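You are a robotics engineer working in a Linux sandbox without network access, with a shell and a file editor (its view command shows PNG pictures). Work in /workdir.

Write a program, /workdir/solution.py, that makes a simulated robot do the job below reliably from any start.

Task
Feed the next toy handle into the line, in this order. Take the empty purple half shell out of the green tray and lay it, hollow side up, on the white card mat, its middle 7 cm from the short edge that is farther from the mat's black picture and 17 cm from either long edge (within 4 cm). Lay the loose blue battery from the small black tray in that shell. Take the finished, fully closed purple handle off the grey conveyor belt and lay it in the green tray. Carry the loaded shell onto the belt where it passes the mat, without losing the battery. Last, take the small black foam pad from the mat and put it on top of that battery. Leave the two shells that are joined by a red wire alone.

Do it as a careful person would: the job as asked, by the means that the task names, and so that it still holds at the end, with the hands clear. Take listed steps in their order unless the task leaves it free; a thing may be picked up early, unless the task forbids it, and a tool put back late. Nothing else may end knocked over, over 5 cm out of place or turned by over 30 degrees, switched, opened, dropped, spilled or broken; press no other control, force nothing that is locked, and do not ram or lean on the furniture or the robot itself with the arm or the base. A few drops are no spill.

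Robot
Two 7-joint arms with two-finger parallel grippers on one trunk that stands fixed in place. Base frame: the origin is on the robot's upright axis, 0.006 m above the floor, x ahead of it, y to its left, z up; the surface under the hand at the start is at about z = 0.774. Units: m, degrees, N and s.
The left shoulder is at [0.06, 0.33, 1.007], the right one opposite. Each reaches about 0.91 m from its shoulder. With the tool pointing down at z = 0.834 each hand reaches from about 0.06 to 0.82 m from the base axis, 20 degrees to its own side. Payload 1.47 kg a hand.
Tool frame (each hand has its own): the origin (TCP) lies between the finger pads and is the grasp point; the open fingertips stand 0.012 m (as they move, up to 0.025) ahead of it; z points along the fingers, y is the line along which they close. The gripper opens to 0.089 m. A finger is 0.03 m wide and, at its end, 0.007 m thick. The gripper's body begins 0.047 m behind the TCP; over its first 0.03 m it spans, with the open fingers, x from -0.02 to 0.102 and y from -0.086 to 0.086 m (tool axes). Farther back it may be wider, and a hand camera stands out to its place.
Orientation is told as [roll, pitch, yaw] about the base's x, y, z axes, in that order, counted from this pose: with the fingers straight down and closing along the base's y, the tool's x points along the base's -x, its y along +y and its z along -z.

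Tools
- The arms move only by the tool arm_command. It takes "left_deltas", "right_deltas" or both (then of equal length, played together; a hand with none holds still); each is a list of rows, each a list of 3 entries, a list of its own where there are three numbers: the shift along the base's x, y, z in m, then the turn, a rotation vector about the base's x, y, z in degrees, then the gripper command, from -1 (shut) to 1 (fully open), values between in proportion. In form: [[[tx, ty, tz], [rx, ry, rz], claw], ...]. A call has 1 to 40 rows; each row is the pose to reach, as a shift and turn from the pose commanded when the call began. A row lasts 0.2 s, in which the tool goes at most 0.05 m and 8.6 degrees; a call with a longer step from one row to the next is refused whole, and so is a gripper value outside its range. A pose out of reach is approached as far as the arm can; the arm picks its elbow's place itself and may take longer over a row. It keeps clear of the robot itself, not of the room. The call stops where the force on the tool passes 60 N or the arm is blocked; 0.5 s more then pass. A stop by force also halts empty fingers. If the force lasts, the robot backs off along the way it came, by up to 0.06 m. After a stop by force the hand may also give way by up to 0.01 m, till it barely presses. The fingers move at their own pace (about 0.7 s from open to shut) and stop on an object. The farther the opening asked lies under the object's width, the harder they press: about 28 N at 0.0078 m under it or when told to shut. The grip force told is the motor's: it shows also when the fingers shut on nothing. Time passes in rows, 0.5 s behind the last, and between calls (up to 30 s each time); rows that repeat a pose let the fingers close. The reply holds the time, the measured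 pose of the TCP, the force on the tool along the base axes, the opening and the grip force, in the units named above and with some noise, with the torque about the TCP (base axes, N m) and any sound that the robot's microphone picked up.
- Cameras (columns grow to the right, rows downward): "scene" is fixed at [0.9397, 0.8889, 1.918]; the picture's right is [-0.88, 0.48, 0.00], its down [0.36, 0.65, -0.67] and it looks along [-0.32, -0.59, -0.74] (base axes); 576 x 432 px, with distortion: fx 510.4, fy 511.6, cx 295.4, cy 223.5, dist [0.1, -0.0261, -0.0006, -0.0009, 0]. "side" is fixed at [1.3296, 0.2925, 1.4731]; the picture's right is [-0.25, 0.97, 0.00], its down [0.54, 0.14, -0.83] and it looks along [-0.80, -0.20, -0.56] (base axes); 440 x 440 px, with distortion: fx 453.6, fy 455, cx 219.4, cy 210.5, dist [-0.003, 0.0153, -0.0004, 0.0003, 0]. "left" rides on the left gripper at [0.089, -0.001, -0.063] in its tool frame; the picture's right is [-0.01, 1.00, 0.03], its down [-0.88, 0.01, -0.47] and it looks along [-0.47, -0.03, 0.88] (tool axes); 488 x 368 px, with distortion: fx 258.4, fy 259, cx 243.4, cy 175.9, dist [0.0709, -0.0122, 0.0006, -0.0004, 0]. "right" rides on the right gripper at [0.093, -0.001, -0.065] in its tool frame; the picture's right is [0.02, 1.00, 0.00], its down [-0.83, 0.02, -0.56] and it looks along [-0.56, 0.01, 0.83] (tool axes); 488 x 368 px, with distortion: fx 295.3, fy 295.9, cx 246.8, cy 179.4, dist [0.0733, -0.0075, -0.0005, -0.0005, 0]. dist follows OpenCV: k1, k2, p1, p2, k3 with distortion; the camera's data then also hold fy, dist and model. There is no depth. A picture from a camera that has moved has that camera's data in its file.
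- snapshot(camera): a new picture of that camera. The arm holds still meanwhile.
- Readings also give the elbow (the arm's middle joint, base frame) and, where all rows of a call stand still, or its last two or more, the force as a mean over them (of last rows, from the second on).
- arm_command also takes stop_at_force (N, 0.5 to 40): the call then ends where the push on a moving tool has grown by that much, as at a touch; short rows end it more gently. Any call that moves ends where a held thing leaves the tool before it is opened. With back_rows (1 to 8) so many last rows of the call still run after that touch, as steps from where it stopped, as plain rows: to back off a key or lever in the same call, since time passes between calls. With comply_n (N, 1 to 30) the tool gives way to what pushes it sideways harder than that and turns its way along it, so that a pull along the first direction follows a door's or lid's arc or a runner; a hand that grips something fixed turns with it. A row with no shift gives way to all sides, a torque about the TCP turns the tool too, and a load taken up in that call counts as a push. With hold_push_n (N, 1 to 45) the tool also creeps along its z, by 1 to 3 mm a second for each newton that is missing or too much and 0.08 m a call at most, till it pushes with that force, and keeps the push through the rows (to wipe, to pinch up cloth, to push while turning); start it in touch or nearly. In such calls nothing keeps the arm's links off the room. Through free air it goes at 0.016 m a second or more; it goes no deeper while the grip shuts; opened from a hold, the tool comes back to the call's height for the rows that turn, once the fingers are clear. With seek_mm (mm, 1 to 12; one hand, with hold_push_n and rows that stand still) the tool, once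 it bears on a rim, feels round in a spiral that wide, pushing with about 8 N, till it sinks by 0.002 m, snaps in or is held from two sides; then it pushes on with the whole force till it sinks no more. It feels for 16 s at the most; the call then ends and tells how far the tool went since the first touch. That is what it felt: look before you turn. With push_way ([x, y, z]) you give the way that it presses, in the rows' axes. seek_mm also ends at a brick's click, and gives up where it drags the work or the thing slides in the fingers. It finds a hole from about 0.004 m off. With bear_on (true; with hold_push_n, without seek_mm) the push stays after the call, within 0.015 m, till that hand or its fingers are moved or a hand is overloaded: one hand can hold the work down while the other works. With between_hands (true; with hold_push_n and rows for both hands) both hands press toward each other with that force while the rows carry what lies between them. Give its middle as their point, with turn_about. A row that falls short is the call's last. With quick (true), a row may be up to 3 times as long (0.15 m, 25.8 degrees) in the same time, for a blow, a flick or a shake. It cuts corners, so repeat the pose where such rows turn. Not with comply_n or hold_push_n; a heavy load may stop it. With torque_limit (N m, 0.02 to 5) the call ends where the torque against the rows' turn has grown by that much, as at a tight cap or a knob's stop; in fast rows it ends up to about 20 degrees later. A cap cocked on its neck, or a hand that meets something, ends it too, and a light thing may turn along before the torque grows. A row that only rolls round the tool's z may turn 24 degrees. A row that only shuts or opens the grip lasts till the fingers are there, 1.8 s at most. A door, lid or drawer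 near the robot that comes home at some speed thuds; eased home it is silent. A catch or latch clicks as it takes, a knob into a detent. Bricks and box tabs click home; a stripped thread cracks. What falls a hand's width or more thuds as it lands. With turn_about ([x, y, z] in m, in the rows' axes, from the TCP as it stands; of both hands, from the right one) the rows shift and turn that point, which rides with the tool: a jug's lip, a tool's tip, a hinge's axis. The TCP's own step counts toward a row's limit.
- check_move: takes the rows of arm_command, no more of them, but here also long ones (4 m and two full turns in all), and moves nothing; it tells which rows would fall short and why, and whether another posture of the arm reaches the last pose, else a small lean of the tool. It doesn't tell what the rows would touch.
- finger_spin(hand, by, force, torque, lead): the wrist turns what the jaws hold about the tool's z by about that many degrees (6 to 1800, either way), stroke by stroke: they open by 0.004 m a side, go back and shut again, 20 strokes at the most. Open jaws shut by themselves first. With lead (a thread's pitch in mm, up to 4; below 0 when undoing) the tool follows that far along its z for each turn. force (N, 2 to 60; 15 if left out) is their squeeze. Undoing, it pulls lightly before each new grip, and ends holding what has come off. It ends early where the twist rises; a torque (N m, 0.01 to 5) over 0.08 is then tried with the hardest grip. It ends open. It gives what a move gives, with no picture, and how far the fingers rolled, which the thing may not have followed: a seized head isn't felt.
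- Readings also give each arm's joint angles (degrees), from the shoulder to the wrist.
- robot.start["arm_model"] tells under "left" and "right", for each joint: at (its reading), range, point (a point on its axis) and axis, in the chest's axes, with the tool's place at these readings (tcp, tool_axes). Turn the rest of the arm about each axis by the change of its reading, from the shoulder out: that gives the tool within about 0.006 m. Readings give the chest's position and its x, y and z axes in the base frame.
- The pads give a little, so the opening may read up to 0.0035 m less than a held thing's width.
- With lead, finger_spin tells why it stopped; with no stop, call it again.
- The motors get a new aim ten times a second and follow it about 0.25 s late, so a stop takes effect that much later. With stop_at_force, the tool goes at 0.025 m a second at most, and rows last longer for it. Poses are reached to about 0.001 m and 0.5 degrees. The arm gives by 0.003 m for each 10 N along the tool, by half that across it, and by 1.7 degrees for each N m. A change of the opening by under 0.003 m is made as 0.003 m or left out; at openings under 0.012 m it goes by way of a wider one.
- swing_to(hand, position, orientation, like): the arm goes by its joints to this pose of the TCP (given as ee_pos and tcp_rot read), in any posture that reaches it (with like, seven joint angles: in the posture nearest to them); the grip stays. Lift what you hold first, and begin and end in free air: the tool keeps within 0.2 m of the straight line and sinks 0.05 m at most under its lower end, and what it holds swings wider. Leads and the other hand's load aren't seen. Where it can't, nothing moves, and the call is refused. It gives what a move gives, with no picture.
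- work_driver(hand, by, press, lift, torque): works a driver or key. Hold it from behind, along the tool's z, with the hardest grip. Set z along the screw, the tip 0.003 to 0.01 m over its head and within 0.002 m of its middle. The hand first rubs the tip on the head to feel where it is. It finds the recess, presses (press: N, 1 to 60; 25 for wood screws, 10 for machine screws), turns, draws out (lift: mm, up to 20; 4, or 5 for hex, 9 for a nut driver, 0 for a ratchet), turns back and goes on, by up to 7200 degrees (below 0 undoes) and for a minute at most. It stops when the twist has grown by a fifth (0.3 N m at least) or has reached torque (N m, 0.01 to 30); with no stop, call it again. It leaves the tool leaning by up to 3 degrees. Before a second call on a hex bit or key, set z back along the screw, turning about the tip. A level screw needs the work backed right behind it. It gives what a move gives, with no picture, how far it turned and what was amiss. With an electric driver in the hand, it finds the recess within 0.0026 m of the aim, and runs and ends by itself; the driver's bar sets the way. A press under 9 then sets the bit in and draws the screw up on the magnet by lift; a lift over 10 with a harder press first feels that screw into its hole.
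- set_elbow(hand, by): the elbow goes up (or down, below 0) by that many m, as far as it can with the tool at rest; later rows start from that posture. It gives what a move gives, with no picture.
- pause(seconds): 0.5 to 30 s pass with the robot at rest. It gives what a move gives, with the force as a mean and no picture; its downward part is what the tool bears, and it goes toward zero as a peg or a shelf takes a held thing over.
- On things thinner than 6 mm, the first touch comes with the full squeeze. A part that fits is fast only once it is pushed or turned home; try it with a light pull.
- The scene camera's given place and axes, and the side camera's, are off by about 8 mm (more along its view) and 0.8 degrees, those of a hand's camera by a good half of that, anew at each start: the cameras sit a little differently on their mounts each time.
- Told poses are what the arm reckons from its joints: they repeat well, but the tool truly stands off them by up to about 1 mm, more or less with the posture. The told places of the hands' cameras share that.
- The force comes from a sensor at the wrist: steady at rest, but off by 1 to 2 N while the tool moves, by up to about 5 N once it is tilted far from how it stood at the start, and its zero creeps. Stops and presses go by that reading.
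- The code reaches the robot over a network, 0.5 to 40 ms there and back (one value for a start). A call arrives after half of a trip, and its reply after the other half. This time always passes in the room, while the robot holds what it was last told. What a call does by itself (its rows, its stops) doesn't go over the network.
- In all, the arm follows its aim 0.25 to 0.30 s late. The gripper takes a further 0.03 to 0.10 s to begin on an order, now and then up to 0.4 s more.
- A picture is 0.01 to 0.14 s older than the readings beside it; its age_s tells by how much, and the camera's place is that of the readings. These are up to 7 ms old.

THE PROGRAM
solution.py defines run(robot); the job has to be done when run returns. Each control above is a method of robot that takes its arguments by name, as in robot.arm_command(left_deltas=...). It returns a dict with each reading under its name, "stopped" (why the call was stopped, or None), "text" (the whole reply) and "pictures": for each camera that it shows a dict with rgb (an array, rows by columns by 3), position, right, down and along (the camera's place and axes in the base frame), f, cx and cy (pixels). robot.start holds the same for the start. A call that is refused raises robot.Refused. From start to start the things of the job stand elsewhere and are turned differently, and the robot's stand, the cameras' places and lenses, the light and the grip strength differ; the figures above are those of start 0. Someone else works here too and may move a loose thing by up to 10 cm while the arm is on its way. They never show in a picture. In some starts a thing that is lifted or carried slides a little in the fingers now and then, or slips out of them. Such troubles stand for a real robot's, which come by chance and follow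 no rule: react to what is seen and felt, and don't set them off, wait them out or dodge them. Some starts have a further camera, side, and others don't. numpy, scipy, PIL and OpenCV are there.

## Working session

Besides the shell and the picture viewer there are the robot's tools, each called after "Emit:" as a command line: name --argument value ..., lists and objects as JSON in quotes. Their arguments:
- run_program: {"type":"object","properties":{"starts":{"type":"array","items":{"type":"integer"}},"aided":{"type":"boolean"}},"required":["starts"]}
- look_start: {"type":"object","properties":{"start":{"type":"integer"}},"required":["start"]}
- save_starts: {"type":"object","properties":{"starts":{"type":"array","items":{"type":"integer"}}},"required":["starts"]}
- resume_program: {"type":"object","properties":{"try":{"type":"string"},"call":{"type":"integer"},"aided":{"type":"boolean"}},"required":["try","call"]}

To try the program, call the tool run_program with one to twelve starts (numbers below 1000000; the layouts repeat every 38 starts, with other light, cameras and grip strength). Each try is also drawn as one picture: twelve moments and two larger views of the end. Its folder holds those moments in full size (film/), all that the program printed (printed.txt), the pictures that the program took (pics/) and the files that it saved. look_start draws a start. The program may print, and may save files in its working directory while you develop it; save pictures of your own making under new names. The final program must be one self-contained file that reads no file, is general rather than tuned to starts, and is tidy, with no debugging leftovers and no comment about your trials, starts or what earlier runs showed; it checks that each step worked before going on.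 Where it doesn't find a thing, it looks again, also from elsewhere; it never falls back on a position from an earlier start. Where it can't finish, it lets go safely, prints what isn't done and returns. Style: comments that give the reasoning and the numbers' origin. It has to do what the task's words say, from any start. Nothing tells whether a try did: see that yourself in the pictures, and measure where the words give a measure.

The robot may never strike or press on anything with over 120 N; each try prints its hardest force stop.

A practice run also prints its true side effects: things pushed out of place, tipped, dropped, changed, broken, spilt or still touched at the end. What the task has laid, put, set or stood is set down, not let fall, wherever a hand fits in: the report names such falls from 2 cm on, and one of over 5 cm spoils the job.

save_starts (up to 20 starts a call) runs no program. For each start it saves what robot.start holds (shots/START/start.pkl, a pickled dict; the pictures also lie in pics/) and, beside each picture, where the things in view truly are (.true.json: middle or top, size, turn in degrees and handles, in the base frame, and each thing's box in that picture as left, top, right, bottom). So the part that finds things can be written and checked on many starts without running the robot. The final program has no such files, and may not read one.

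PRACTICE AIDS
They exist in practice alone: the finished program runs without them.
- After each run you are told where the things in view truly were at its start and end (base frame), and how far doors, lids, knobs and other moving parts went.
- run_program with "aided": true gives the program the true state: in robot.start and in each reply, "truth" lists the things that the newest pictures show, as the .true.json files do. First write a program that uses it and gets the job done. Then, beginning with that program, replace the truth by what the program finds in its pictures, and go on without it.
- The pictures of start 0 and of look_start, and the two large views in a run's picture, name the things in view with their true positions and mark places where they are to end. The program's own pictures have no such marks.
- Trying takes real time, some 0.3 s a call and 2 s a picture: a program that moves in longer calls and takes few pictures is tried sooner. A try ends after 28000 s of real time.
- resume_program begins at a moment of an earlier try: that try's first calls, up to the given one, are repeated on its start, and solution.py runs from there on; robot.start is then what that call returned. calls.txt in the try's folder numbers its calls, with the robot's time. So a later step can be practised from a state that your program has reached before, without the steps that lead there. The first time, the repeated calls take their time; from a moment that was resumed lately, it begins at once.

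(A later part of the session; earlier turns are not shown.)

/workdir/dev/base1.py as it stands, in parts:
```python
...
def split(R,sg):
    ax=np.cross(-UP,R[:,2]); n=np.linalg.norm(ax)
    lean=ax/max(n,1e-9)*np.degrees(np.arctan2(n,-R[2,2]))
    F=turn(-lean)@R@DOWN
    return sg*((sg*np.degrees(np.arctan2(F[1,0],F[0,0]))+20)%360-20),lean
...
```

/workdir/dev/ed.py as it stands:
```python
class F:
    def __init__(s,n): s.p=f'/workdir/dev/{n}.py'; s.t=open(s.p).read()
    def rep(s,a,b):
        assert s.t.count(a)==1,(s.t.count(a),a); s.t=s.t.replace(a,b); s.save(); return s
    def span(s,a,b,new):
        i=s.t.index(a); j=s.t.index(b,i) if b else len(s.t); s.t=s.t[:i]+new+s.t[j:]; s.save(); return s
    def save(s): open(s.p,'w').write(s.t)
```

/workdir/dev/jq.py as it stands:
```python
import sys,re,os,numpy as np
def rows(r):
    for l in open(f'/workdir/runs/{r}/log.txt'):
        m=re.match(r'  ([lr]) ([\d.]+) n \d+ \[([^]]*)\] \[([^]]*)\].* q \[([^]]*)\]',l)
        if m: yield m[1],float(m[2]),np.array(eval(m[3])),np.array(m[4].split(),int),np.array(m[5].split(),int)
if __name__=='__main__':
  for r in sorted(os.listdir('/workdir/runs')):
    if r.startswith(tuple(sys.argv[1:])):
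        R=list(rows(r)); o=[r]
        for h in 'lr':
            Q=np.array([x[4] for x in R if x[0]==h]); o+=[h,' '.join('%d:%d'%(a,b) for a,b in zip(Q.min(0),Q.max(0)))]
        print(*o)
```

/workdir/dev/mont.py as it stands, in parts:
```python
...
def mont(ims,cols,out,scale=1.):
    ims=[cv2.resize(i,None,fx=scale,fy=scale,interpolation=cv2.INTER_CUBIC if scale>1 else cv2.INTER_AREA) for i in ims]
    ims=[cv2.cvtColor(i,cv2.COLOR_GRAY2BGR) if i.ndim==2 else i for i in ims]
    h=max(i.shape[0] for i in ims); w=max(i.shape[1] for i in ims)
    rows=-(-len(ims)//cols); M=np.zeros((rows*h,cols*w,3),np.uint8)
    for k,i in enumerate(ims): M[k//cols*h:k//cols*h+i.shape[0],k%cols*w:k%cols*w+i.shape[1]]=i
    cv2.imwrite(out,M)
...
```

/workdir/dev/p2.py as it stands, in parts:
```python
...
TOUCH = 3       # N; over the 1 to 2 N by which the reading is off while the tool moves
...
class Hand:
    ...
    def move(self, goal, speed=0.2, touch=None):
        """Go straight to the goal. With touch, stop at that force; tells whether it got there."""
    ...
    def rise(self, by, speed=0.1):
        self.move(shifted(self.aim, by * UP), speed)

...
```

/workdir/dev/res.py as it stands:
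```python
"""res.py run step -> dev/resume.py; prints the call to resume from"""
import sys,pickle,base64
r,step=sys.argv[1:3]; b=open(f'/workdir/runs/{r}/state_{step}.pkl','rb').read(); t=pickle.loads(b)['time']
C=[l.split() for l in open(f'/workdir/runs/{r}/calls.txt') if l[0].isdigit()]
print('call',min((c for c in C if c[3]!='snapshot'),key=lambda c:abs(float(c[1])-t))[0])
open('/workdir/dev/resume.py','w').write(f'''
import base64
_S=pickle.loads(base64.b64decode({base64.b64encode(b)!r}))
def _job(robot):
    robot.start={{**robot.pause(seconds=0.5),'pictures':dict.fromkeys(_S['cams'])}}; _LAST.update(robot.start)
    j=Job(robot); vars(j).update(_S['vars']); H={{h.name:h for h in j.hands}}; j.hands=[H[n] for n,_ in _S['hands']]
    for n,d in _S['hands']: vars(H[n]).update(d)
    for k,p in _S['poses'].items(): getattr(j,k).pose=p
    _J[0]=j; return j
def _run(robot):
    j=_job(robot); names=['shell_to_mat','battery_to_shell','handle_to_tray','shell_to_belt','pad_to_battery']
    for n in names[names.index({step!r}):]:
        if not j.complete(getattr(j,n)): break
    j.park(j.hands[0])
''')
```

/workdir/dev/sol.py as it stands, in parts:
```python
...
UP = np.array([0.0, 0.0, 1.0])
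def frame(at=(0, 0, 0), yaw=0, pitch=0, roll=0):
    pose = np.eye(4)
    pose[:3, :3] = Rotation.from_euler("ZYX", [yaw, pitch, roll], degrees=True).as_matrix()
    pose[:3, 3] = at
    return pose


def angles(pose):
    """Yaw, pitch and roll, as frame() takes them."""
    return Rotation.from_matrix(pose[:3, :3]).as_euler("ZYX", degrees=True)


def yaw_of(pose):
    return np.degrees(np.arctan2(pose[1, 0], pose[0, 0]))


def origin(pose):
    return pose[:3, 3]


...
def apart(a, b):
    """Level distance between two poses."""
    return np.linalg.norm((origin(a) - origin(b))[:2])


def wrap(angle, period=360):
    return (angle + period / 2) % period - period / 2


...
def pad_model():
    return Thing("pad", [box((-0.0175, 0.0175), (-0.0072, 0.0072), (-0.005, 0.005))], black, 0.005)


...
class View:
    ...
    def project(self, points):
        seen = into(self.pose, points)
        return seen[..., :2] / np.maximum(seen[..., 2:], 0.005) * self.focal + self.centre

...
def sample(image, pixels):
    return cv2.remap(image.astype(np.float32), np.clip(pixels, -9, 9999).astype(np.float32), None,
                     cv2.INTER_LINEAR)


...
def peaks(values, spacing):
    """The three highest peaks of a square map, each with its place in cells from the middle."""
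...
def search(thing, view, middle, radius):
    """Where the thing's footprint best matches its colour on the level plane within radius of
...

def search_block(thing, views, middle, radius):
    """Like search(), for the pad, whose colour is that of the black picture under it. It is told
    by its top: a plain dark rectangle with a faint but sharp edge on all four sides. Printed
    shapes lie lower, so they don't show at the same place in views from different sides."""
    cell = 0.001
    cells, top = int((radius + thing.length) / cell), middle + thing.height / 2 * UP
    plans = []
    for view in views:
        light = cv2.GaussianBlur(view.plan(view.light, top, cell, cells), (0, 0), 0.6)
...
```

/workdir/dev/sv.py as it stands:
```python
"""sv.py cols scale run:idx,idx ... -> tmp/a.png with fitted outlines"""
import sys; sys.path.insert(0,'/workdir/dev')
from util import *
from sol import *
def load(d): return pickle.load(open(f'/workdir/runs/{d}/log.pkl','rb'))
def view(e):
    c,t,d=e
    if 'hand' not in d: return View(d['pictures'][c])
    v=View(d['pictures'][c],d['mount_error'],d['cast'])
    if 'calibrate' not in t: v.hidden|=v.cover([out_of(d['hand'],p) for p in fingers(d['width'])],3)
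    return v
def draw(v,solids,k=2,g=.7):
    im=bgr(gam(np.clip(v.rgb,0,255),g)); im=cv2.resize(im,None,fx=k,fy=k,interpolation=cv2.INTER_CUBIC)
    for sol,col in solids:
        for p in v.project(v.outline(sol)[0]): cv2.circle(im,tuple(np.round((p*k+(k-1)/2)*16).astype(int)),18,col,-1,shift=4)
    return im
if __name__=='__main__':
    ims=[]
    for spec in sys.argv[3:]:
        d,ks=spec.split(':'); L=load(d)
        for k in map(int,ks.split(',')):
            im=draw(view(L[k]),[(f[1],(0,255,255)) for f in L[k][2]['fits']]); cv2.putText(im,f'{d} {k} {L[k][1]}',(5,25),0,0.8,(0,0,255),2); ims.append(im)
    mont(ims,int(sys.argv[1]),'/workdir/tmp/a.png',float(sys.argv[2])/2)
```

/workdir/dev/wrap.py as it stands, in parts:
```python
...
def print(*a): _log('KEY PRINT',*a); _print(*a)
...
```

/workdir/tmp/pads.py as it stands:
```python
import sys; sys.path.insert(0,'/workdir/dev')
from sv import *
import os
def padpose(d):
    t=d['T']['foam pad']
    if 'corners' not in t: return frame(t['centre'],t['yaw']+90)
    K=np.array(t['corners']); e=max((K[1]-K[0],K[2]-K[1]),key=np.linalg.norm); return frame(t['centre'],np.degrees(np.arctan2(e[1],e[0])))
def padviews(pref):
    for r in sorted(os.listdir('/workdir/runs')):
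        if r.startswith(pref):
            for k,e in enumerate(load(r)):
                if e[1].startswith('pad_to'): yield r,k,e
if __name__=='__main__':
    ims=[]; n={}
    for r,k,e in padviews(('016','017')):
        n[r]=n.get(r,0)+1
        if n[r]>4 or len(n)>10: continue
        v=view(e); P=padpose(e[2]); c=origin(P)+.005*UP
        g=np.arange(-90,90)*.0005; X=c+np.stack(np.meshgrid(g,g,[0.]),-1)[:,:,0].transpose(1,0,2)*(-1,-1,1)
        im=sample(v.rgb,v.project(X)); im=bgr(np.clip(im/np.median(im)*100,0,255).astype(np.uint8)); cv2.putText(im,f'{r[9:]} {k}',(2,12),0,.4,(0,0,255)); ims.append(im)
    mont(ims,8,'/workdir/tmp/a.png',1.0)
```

```bash
cd /workdir; dev/key; python3 dev/jq.py 022; grep -h swing runs/022*/log.txt; python3 dev/res.py 022_start2010 pad_to_battery; dev/mk wrap resume x2
```

```text
== 022_start2010: survey:T@66 shell_to_:T@111 battery_t:T@151 handle_to:T@190 shell_to_:T@235 pad_to_ba:T@271 <lambda>:T@276 
269:KEY END shell [-8 -1 17] 2 bat [11  1 -7] 0 pad [14  3  5] None handle [ -1  -1 -26]
== 022_start2011: survey:T@67 shell_to_:T@128 battery_t:T@172 handle_to:T@213 shell_to_:T@261 pad_to_ba:T@297 <lambda>:T@302 
266:KEY END shell [-58  -4  17] 2 bat [ 9  0 -7] 3 pad [14  3  5] None handle [ -2   1 -26]
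022_start2010 l -21:61 -51:57 -58:18 53:150 -41:20 34:94 -60:128 r 0:32 -30:41 -49:34 72:147 -22:2 16:82 -39:53
022_start2011 l -22:66 -31:54 -50:30 62:143 -25:23 34:89 -94:126 r -12:63 -60:52 -57:22 68:150 -48:3 21:101 -121:53
  swing [30.3, -50.7, -57.9, 118.3, -41.0, 93.6, -18.1] -> 21.1 [0.4997, 0.3311, 1.047] [1.1, -7.7, -1.2, 112.2, -0.1, 75.5, 0.0] 
  swing [5.8, -29.8, -48.8, 120.7, -22.2, 80.6, -35.1] -> 47.5 [0.4998, -0.3313, 1.047] [0.3, -7.7, -0.4, 112.3, -0.2, 75.4, -0.1] 
  swing [-11.2, -23.2, -36.9, 121.6, -14.1, 77.5, -42.6] -> 163.8 [0.4999, 0.331, 1.0471] [1.7, -7.6, -1.7, 112.1, -0.1, 75.6, 0.0] 
  swing [7.2, -30.8, -49.6, 120.7, -23.2, 81.0, -34.4] -> 21.3 [0.4993, 0.3307, 1.0471] [0.9, -7.8, -1.0, 112.3, 0.0, 75.5, 0.0] 
  swing [19.9, -40.3, -55.6, 119.8, -32.4, 86.2, -26.1] -> 47.0 [0.4997, -0.3303, 1.0478] [0.4, -7.8, -0.5, 112.2, 0.1, 75.6, 0.1] 
  swing [-12.3, -22.6, -36.0, 121.4, -13.6, 77.6, -43.0] -> 96.6 [0.4997, 0.3313, 1.0473] [1.1, -7.7, -1.1, 112.1, -0.1, 75.6, -0.1] 
  swing [-11.9, -22.7, -36.4, 121.3, -13.5, 77.7, -43.0] -> 140.4 [0.4992, -0.3314, 1.0471] [1.2, -8.0, -1.3, 112.6, -0.2, 75.2, -0.1] 
  swing [2.7, -28.4, -46.9, 120.9, -20.6, 79.9, -36.8] -> 185.3 [0.4998, 0.331, 1.0472] [0.8, -7.7, -0.9, 112.2, -0.1, 75.5, 0.0] 
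call 155
1146 dev/sol.py
```

Emit:
resume_program --try "022_start2010" --call 155 --aided true

```text
start 2010: the program crashed; ended at 412 s after 120 calls; force stops 0; side effects: none; picture: runs/023_start2010/film.png
truly, at the start (base frame, m): spare back shell middle [0.491, -0.221, 0.794], turned -91.0 degrees; card mat top [0.386, 0.275, 0.786], turned -82.0 degrees; spare battery middle [0.412, -0.031, 0.793], turned -60.0 degrees; finished handle number eleven middle [0.74, 0.159, 0.8], turned -60.0 degrees; shell tray top [0.476, -0.279, 0.786], turned -91.0 degrees; conveyor belt top [0.714, 0.261, 0.783], turned -84.0 degrees; foam pad middle [0.42, 0.372, 0.792]; wire tool rest middle [0.468, -0.124, 0.811], turned -78.0 degrees; toy handle number one power button middle [0.42, 0.205, 0.809], slid to -0.0 (shut 0.0, open 0.001); toy handle number one mode button middle [0.405, 0.202, 0.808], slid to -0.0 (shut 0.0, open 0.001); toy handle number one plus button middle [0.392, 0.2, 0.808], slid to -0.0 (shut 0.0, open 0.001); small parts tray middle [0.435, -0.038, 0.793], turned -83.0 degrees; toy handle number one minus button middle [0.379, 0.197, 0.807], slid to -0.0 (shut 0.0, open 0.001); front shell middle [0.398, 0.201, 0.797], turned -79.0 degrees; battery middle [0.408, 0.248, 0.797], turned -75.0 degrees; battery lead middle [0.372, 0.219, 0.796]
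truly, at the end (base frame, m): spare back shell middle [0.723, 0.274, 0.791], turned 14.0 degrees; card mat top [0.386, 0.275, 0.786], turned -82.0 degrees; spare battery middle [0.722, 0.284, 0.793], turned 14.0 degrees; finished handle number eleven middle [0.478, -0.281, 0.803], turned -105.0 degrees; shell tray top [0.476, -0.279, 0.786], turned -91.0 degrees; conveyor belt top [0.714, 0.261, 0.783], turned -84.0 degrees; foam pad middle [0.681, 0.266, 0.789]; battery middle [0.408, 0.248, 0.797], turned -75.0 degrees; padded hammer middle [0.414, 0.472, 0.803], turned 6.0 degrees; toy handle number one middle [0.396, 0.245, 0.793], turned -75.0 degrees; front shell middle [0.398, 0.201, 0.797], turned -79.0 degrees; direction switch middle [0.496, -0.564, 0.857], turned to -30.0 degrees (shut -30.0, open 30.0); speed dial middle [0.491, -0.514, 0.857], turned to 0.0 degrees (shut -90.0, open 90.0); stop button middle [0.486, -0.46, 0.852], slid to -0.0 (shut 0.0, open 0.004); reset button middle [0.54, -0.49, 0.852], slid to -0.0 (shut 0.0, open 0.004); start button middle [0.482, -0.42, 0.852], slid to -0.0 (shut 0.0, open 0.004)
truly, parts that move: toy handle number one power button slides from 0 (shut) to 1 (open) mm: -0 at the start, -0 to -0 on the way, -0 at the end; toy handle number one mode button slides from 0 (shut) to 1 (open) mm: -0 at the start, -0 to -0 on the way, -0 at the end; toy handle number one plus button slides from 0 (shut) to 1 (open) mm: -0 at the start, -0 to -0 on the way, -0 at the end; toy handle number one minus button slides from 0 (shut) to 1 (open) mm: -0 at the start, -0 to -0 on the way, -0 at the end; start button slides from 0 (shut) to 4 (open) mm: -0 at the start, -0 to -0 on the way, -0 at the end; stop button slides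 from 0 (shut) to 4 (open) mm: -0 at the start, -0 to -0 on the way, -0 at the end; direction switch turns from -30 (shut) to 30 (open) degrees: -30 at the start, -30 to -30 on the way, -30 at the end; speed dial turns from -90 (shut) to 90 (open) degrees: 0 at the start, 0 to 0 on the way, 0 at the end
Traceback (most recent call last):
  File "solution.py", line 1216, in run
    try: s=_Spy(robot); _T0.update(_T); _run(s); _judge(s)
                                        ~~~~^^^
  File "solution.py", line 1242, in _run
    hand,held,goal=j.bring(j.pad,[goal])
                   ~~~~~~~^^^^^^^^^^^^^^
  File "solution.py", line 871, in bring
    self.take(thing, hand, taken, held)
    ~~~~~~~~~^^^^^^^^^^^^^^^^^^^^^^^^^^
  File "solution.py", line 839, in take
    raise Mishap(f"the fingers didn't close on the {thing.name}")
<run_path>.Mishap: the fingers didn't close on the pad
```

```bash
cd /workdir; dev/key 023 30; cd tmp; cat > pd5.py <<'EOF'
from pads import *
L=[e for e in load('023_start2010') if e[1]=='look'][1:]
ims=[]
for i in range(0,len(L)-2,3):
    for e in L[i+1:i+3]:
        v=view(e); c=v.project(np.array(e[2]['T']['foam pad']['centre'])); im=draw(v,[],1.5,.7); ims.append(cv2.getRectSubPix(im,(170,170),tuple(c*1.5)))
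mont(ims,8,'a.png',1)
EOF
python3 pd5.py
```

```text
== 023_start2010: 
23:KEY [0.406, 0.135, 0.792] 0.797
45:KEY [0.502, 0.323, 0.792] 0.797
67:KEY [0.496, 0.292, 0.792] 0.797
89:KEY [0.609, 0.397, 0.791] 0.798
111:KEY [0.681, 0.266, 0.789] 0.794
125:KEY Traceback (most recent call last):
```

View /workdir/tmp/a.png

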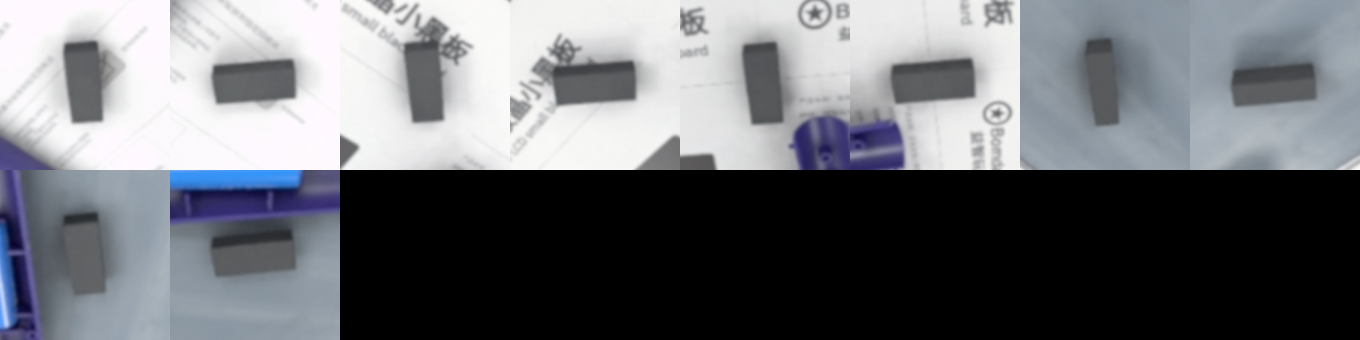

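```bash
cd /workdir; dev/lg 023_start2010 46,125 100 | grep -v snap; cd tmp; cat > pd6.py <<'EOF'
from pads import *
L=[e for e in load('023_start2010') if e[1]=='look'][1:]; pad=pad_model()
for i in range(0,len(L)-2,3):
    P=frame(L[i+2][2]['T']['foam pad']['centre']); V=[view(e) for e in L[i:i+3]]
    print(i//3,*[['%.2f %d'%(m,apart(p,P)*1e3) for m,p in search_block(pad,vs,origin(P),.13)[:2]] for vs in ([V[0]],[V[1]],V[1:])],'light %.2f'%sample(V[1].light,V[1].project(origin(P)+.005*UP)[None,None])[0,0])
EOF
python3 pd6.py
```

```text
 l 301.7 n 8 [.5143 .3194 .8986] [52 0 0] w .0889 .0 F [.4 .2 .4] 
 l 304.9 n 13 [.498 .3102 .899] [-38 0 0] w .0889 .0 F [.7 .3 .3] 
 l 308.1 n 13 [.5014 .3238 .8956] [-128 0 0] w .0889 .1 F [.3 .3 .3] 
 l 309.0 n 2 [.501 .3237 .8588] [-128 0 0] w .0889 .0 F [.4 .0 .2] 
 l 310.4 n 2 [.5009 .3237 .8588] [-128 0 0] w .0395 .0 F [.5 .0 .3] 
 l 311.4 n 2 [.5011 .3236 .8543] [-128 0 0] w .0395 .0 F [.2 .1 .6] 
 l 313.9 n 10 [.5016 .3233 .8138] [-128 0 0] w .0395 .1 F [.6 .2 .3] T 
 l 315.2 n 2 [.5017 .3233 .814] [-128 0 0] w .0084 2.6 F [.5 .2 1.1] 
 l 316.6 n 4 [.5014 .3228 .8559] [-128 0 0] w .0084 2.6 F [.8 .2 .1] 
 l 319.7 n 13 [.4419 .3841 .8561] [-32 0 0] w .0084 2.3 F [.4 .1 .6] 
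 l 320.7 n 2 [.4419 .3844 .8331] [-32 0 0] w .0084 2.2 F [.3 .1 .3] 
 l 323.6 n 13 [.4426 .384 .8128] [-32 0 0] w .0084 2.3 F [.8 .3 1.8] T TOUCH
 l 324.7 n 2 [.4423 .3839 .8125] [-32 0 0] w .0239 .1 F [.4 .1 .2] 
 l 326.2 n 5 [.4424 .3838 .8426] [-32 0 0] w .0239 .0 F [.7 .5 .2] 
 l 327.6 n 4 [.4423 .3843 .8959] [-32 0 0] w .0239 .1 F [.7 .1 .5] 
 l 329.3 n 6 [.5174 .4079 .9741] [0 0 0] w .0239 .1 F [.7 .1 .6] 
 l 330.9 n 2 [.5172 .4078 .9741] [0 0 0] w .0889 .1 F [.5 .3 .3] 
KEY [.496 .292 .792] .797
 l 332.5 n 5 [.5024 .28 .8989] [8 0 0] w .0889 .1 F [.4 .3 .4] 
 l 335.6 n 13 [.5074 .2997 .899] [98 0 0] w .0889 .1 F [.5 .1 .4] 
 l 338.8 n 13 [.4956 .2919 .8956] [8 0 0] w .0889 .2 F [.1 .2 .3] 
 l 339.8 n 2 [.495 .2919 .8578] [8 0 0] w .0889 .0 F [.7 .1 .3] 
 l 341.1 n 2 [.4951 .2919 .858] [8 0 0] w .0399 .0 F [.7 -.1 .4] 
 l 342.1 n 2 [.4953 .2917 .854] [8 0 0] w .0399 .1 F [.5 .3 .5] 
 l 344.6 n 10 [.4957 .2918 .8132] [8 0 0] w .0399 .0 F [.7 .2 .6] T 
 l 346.0 n 2 [.4958 .2917 .8135] [8 0 0] w .0084 2.7 F [.2 .2 1.2] 
 l 347.3 n 4 [.4954 .2916 .8555] [8 0 0] w .008 2.5 F [.2 .0 .4] 
 l 349.9 n 10 [.603 .4051 .8553] [78 0 0] w .008 1.9 F [.6 .3 .5] 
 l 350.8 n 2 [.6027 .406 .8331] [78 0 0] w .008 2.1 F [.4 .2 .6] 
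 l 353.9 n 13 [.6032 .4048 .8103] [78 0 0] w .0084 2.3 F [.3 .4 1.7] T TOUCH
 l 355.0 n 2 [.6032 .4048 .8102] [78 0 0] w .0243 .0 F [.3 .4 .4] 
 l 356.6 n 5 [.6038 .4052 .8404] [78 0 -1] w .0243 .1 F [.5 .3 .2] 
 l 357.9 n 4 [.6037 .4049 .8958] [78 0 -1] w .0243 .0 F [.2 -.3 .2] 
 l 360.7 n 11 [.6785 .4292 .9719] [0 0 0] w .0243 .1 F [.3 .3 .3] 
 l 362.0 n 2 [.6784 .4291 .9719] [0 0 0] w .0889 .1 F [.1 .2 .5] 
KEY [.609 .397 .791] .798
 l 364.4 n 9 [.6225 .3955 .8963] [61 0 0] w .0889 .0 F [.3 -.1 .4] 
 l 367.6 n 13 [.6074 .3838 .8962] [-29 0 0] w .0889 .1 F [.4 .5 .4] 
 l 370.8 n 13 [.6094 .3974 .896] [-119 0 0] w .0889 .1 F [.3 .3 .3] 
 l 371.7 n 2 [.6086 .3975 .8557] [-119 0 0] w .0889 .0 F [.4 .6 .3] 
 l 373.3 n 2 [.6088 .3974 .8561] [-119 0 0] w .0399 .1 F [.4 .2 .3] 
 l 374.2 n 2 [.6089 .3974 .8513] [-119 0 0] w .0399 .1 F [.5 .2 .5] 
 l 376.8 n 10 [.6089 .3969 .8107] [-119 0 0] w .0399 .0 F [.3 .4 .3] T 
 l 378.1 n 2 [.6089 .397 .8108] [-119 0 0] w .0084 1.7 F [.4 .3 .6] 
 l 379.4 n 4 [.6092 .3971 .8557] [-119 0 0] w .0084 1.9 F [.4 .2 .5] 
 l 381.4 n 7 [.6773 .2651 .8553] [-73 0 0] w .0084 1.6 F [.4 .1 .7] 
 l 382.3 n 2 [.6772 .267 .8305] [-73 0 0] w .0084 1.8 F [.3 .4 .5] 
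 l 385.3 n 13 [.6775 .266 .8097] [-73 0 0] w .0084 1.8 F [.2 .3 1.5] T TOUCH
 l 386.6 n 2 [.6773 .2658 .8098] [-73 0 0] w .0232 .1 F [.3 -.1 .8] 
 l 388.2 n 5 [.6778 .2664 .8401] [-73 0 0] w .0236 .0 F [.7 .3 .5] 
 l 389.5 n 4 [.6775 .2663 .8964] [-73 0 0] w .0236 .1 F [.5 .2 .6] 
 l 392.5 n 12 [.7021 .2904 .9778] [ 0 -15 0] w .0236 .1 F [-.1 1.0 .4] 
 l 393.8 n 2 [.7021 .2904 .9772] [ 0 -15 0] w .0889 .1 F [.2 1.0 .4] 
KEY [.681 .266 .789] .794
 l 396.8 n 12 [.6703 .2575 .8964] [-71 0 0] w .0889 .0 F [.3 .1 .1] 
 l 400.0 n 13 [.6902 .2558 .8964] [19 0 0] w .0889 .0 F [.3 .3 .4] 
 l 403.2 n 13 [.6808 .2663 .8957] [108 0 0] w .0889 .1 F [.6 .2 .0] 
 l 404.2 n 2 [.6807 .2664 .8557] [108 0 0] w .0889 .1 F [.1 .1 .1] 
 l 405.6 n 2 [.6809 .2664 .8561] [109 0 0] w .0403 .1 F [.4 .1 .4] 
 l 406.6 n 2 [.6807 .2662 .8511] [109 0 0] w .0403 .1 F [.5 .1 .2] 
 l 408.9 n 10 [.6809 .2663 .8192] [109 0 0] w .0403 .2 F [.1 .2 .6] T TOUCH
 l 409.9 n 2 [.6808 .2663 .8211] [109 0 0] w .0403 .0 F [.3 .0 .4] 
 l 411.0 n 2 [.6808 .2663 .8211] [109 0 0] w .0084 .1 F [.3 .3 .3] 
 l 412.4 n 2 [.6808 .2663 .8212] [109 0 0] w .0395 .1 F [.3 .2 .3] 
KEY Traceback (most recent call last):
0 ['0.79 3', '0.36 159'] ['0.94 1', '0.24 180'] ['0.81 1', '0.21 180'] light -1.20
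1 ['0.69 4', '0.30 51'] ['0.98 2', '0.27 56'] ['0.90 1', '0.22 62'] light -1.19
2 ['0.83 2', '0.35 145'] ['0.92 2', '0.34 141'] ['0.76 1', '0.17 69'] light -1.24
3 ['0.27 0', '0.22 164'] ['0.70 1', '0.15 159'] ['0.58 1', '0.19 159'] light -1.24
4 ['0.80 0', '0.03 16'] ['0.72 0', '0.05 16'] ['0.83 0', '0.04 17'] light -1.21
```

```bash
cd /workdir/dev; python3 - <<'EOF'
from ed import F
p=F('p1')
p.span('def search_block(',None,'''def faint_edges(view, middle, cell, cells):
    """Plan view with three layers: sharp changes of brightness along y and along x (1 is a clear
    edge), and how plain and dark it is (0 to 1)."""
    light = cv2.GaussianBlur(view.plan(view.light, middle, cell, cells), (0, 0), 0.6)
    grey = view.plan(np.hypot(view.blue, view.red) < 0.3, middle, cell, cells)
    slope = np.array(np.gradient(light))
    sharp = np.array(np.gradient(light - cv2.GaussianBlur(light, (0, 0), 2)))   # no soft shadows
    # Left out are the picture's coloured lines and the echoes that flank a sharpened edge.
    real = cv2.erode(grey, np.ones((3, 3))) * ((sharp * slope).sum(0) > (slope ** 2).sum(0) / 4)
    sharp *= real * np.minimum(1, np.hypot(*slope) / (np.hypot(*sharp) + 1e-6))
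    # From one millimetre to the next, brightness changes by under 1 % within a face and by 3 %
    # or more across an edge.
    plain = np.clip(1.5 - np.hypot(*slope) / 0.02, 0, 1) * (light < -0.6) * grey
    return np.dstack([*sharp / 0.03, plain]).astype(np.float32)


def search_block(thing, views, middle, radius):
    """Like search(), for the pad, whose colour is that of the black picture under it. It is told
    by its top: a plain dark rectangle with a faint but sharp edge on all four sides. Printed
    shapes lie lower, so they don't show at the same place in views from different sides."""
    cell = 0.001
    cells = int((radius + thing.length) / cell)
    found = []
    for roll, width, height in ((0, thing.width, thing.height), (90, thing.height, thing.width)):
        centre = middle + (height / 2 - thing.rest) * UP
        plans = [faint_edges(view, centre + height / 2 * UP, cell, cells) for view in views]
        long, wide = int(thing.length / 2 / cell), round(width / 2 / cell)
        for yaw in range(0, 180, 5):
            turn = cv2.getRotationMatrix2D((cells, cells), yaw, 1)
            cos, sin = turn[0, :2]
            cues = []
            for plan in plans:
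                y, x, plain = cv2.split(cv2.warpAffine(plan, turn, plan.shape[:2]))
                ends = np.abs(cv2.blur(np.clip(cos * x + sin * y, -1, 1), (1, 2 * wide - 1)))
                sides = np.abs(cv2.blur(np.clip(cos * y - sin * x, -1, 1), (2 * long - 1, 1)))
                cues.append([cv2.dilate(ends, np.ones((1, 3))), cv2.dilate(sides, np.ones((3, 1))),
                             cv2.blur(plain, (2 * long - 5, 2 * wide - 5))])
            ends, sides, plain = np.mean(cues, axis=0)
            edges = [np.roll(ends, -long, 1), np.roll(ends, long, 1),
                     np.roll(sides, -wide, 0), np.roll(sides, wide, 0)]
            match = (np.prod(np.add(edges, 0.03), axis=0) ** 0.25 - 0.03) * plain ** 2
            found += [(value, frame(centre, yaw) @ frame(cell * at, roll=roll))
                      for value, at in peaks(match, long)]
    best = []
    for match, pose in sorted(found, key=lambda one: -one[0]):
        if len(best) < 3 and all(apart(pose, other) > thing.width for _, other in best):
            best.append((match, pose))
    return best
''')
EOF
./mk; cd ../tmp; sed -i "s/'%.2f %d'%(m,apart(p,P)\*1e3)/'%.2f %d r%d'%(m,apart(p,P)*1e3,angles(p)[2])/" pd6.py; python3 pd6.py; cat > pd4.py <<'EOF'
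from pads import *
import time
D={}
for r,k,e in padviews(('016','017','018','020','022')):
    if len(D.setdefault(r,[]))<4: D[r].append((e,padpose(e[2])))
pad=pad_model()
for sets in ([[0],[1],[2]],[[3]],[[1,2]]):
    R=[]; t=time.time()
    for r,vs in D.items():
      for ix in sets:
        P=vs[0][1]; f=search_block(pad,[view(vs[i][0]) for i in ix],origin(P)+(.0203,-.0304,0),.13)
        good=[x for x in f if apart(x[1],P)<.006]; bad=[x for x in f if apart(x[1],P)>=.006]
        R.append((good[0][0] if good else 0,bad[0][0],apart(good[0][1],P)*1e3 if good else 99,abs(wrap(yaw_of(good[0][1])-yaw_of(P),180)) if good else 99,angles(good[0][1])[2]>45 if good else 0))
    R=np.array(R); print(sets,len(R),'true',np.round(np.percentile(R[:,0],[0,10,50]),2),'false',np.round(np.percentile(R[:,1],[50,90,100]),2),'ratio',np.round(np.percentile(R[:,0]/R[:,1],[0,10,50]),2),'err',np.round(np.percentile(R[:,2:4],95,axis=0),1),'side',R[:,4].sum(),'%.2fs'%((time.time()-t)/len(R)))
EOF
python3 pd4.py
```

```text
1155 dev/sol.py
0 ['0.90 6 r89', '0.38 178 r89'] ['0.94 1 r0', '0.26 174 r89'] ['0.81 1 r0', '0.23 174 r89'] light -1.20
1 ['0.91 7 r89', '0.40 46 r89'] ['0.98 2 r0', '0.32 51 r89'] ['0.90 1 r0', '0.28 52 r89'] light -1.19
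2 ['0.93 4 r89', '0.35 145 r0'] ['0.92 2 r0', '0.40 57 r89'] ['0.76 1 r0', '0.19 95 r89'] light -1.24
3 ['0.71 4 r90', '0.32 155 r89'] ['0.91 2 r90', '0.33 156 r89'] ['0.72 2 r90', '0.26 152 r89'] light -1.24
4 ['0.80 0 r0', '0.10 96 r89'] ['0.72 0 r0', '0.13 129 r89'] ['0.83 0 r0', '0.08 21 r0'] light -1.21
[[0], [1], [2]] 72 true [0.37 0.49 0.64] false [0.37 0.48 0.53] ratio [1.   1.26 1.68] err [3.4 3.5] side 10.0 0.43s
[[3]] 24 true [0.27 0.34 0.54] false [0.33 0.38 0.4 ] ratio [0.94 1.22 1.53] err [3.3 6.5] side 3.0 0.44s
[[1, 2]] 24 true [0.46 0.53 0.68] false [0.22 0.24 0.26] ratio [1.88 2.33 2.95] err [1.8 2.8] side 0.0 0.53s
```

```bash
cd /workdir/dev; python3 - <<'EOF'
from ed import F
p=F('p1')
p.rep('''            found += [(value, frame(centre''','''            match *= 0.85 if roll else 1    # the narrow face is more often mimicked by print
            found += [(value, frame(centre''')
p=F('p3')
p.rep('0.0018, 0.0173))','0.0018, 0.0183), 15 * on_edge)')
p.rep('''        # The pad would roll''','''        on_edge = abs(self.pad.pose[2, 1]) > 0.7
        self.grips[self.pad].hold = 0.005 if on_edge else 0.008
        # The pad would roll''')
p.rep('''        hand.move(pose, 0.01, TOUCH)
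        thing.pose = goal
''','''        if not hand.move(pose, 0.01, TOUCH):
            hand.rise(0.003)
        thing.pose = goal
''')
EOF
./mk wrap; cat > end.py <<'EOF'
EOF
ls ../runs/022_start2010
```

```text
1159 dev/sol.py
calls.txt
film
film.png
log.pkl
log.txt
pics
printed.txt
solution.py
state_battery_to_shell.pkl
state_handle_to_tray.pkl
state_lambda.pkl
state_pad_to_battery.pkl
state_shell_to_belt.pkl
state_shell_to_mat.pkl
state_survey.pkl
```

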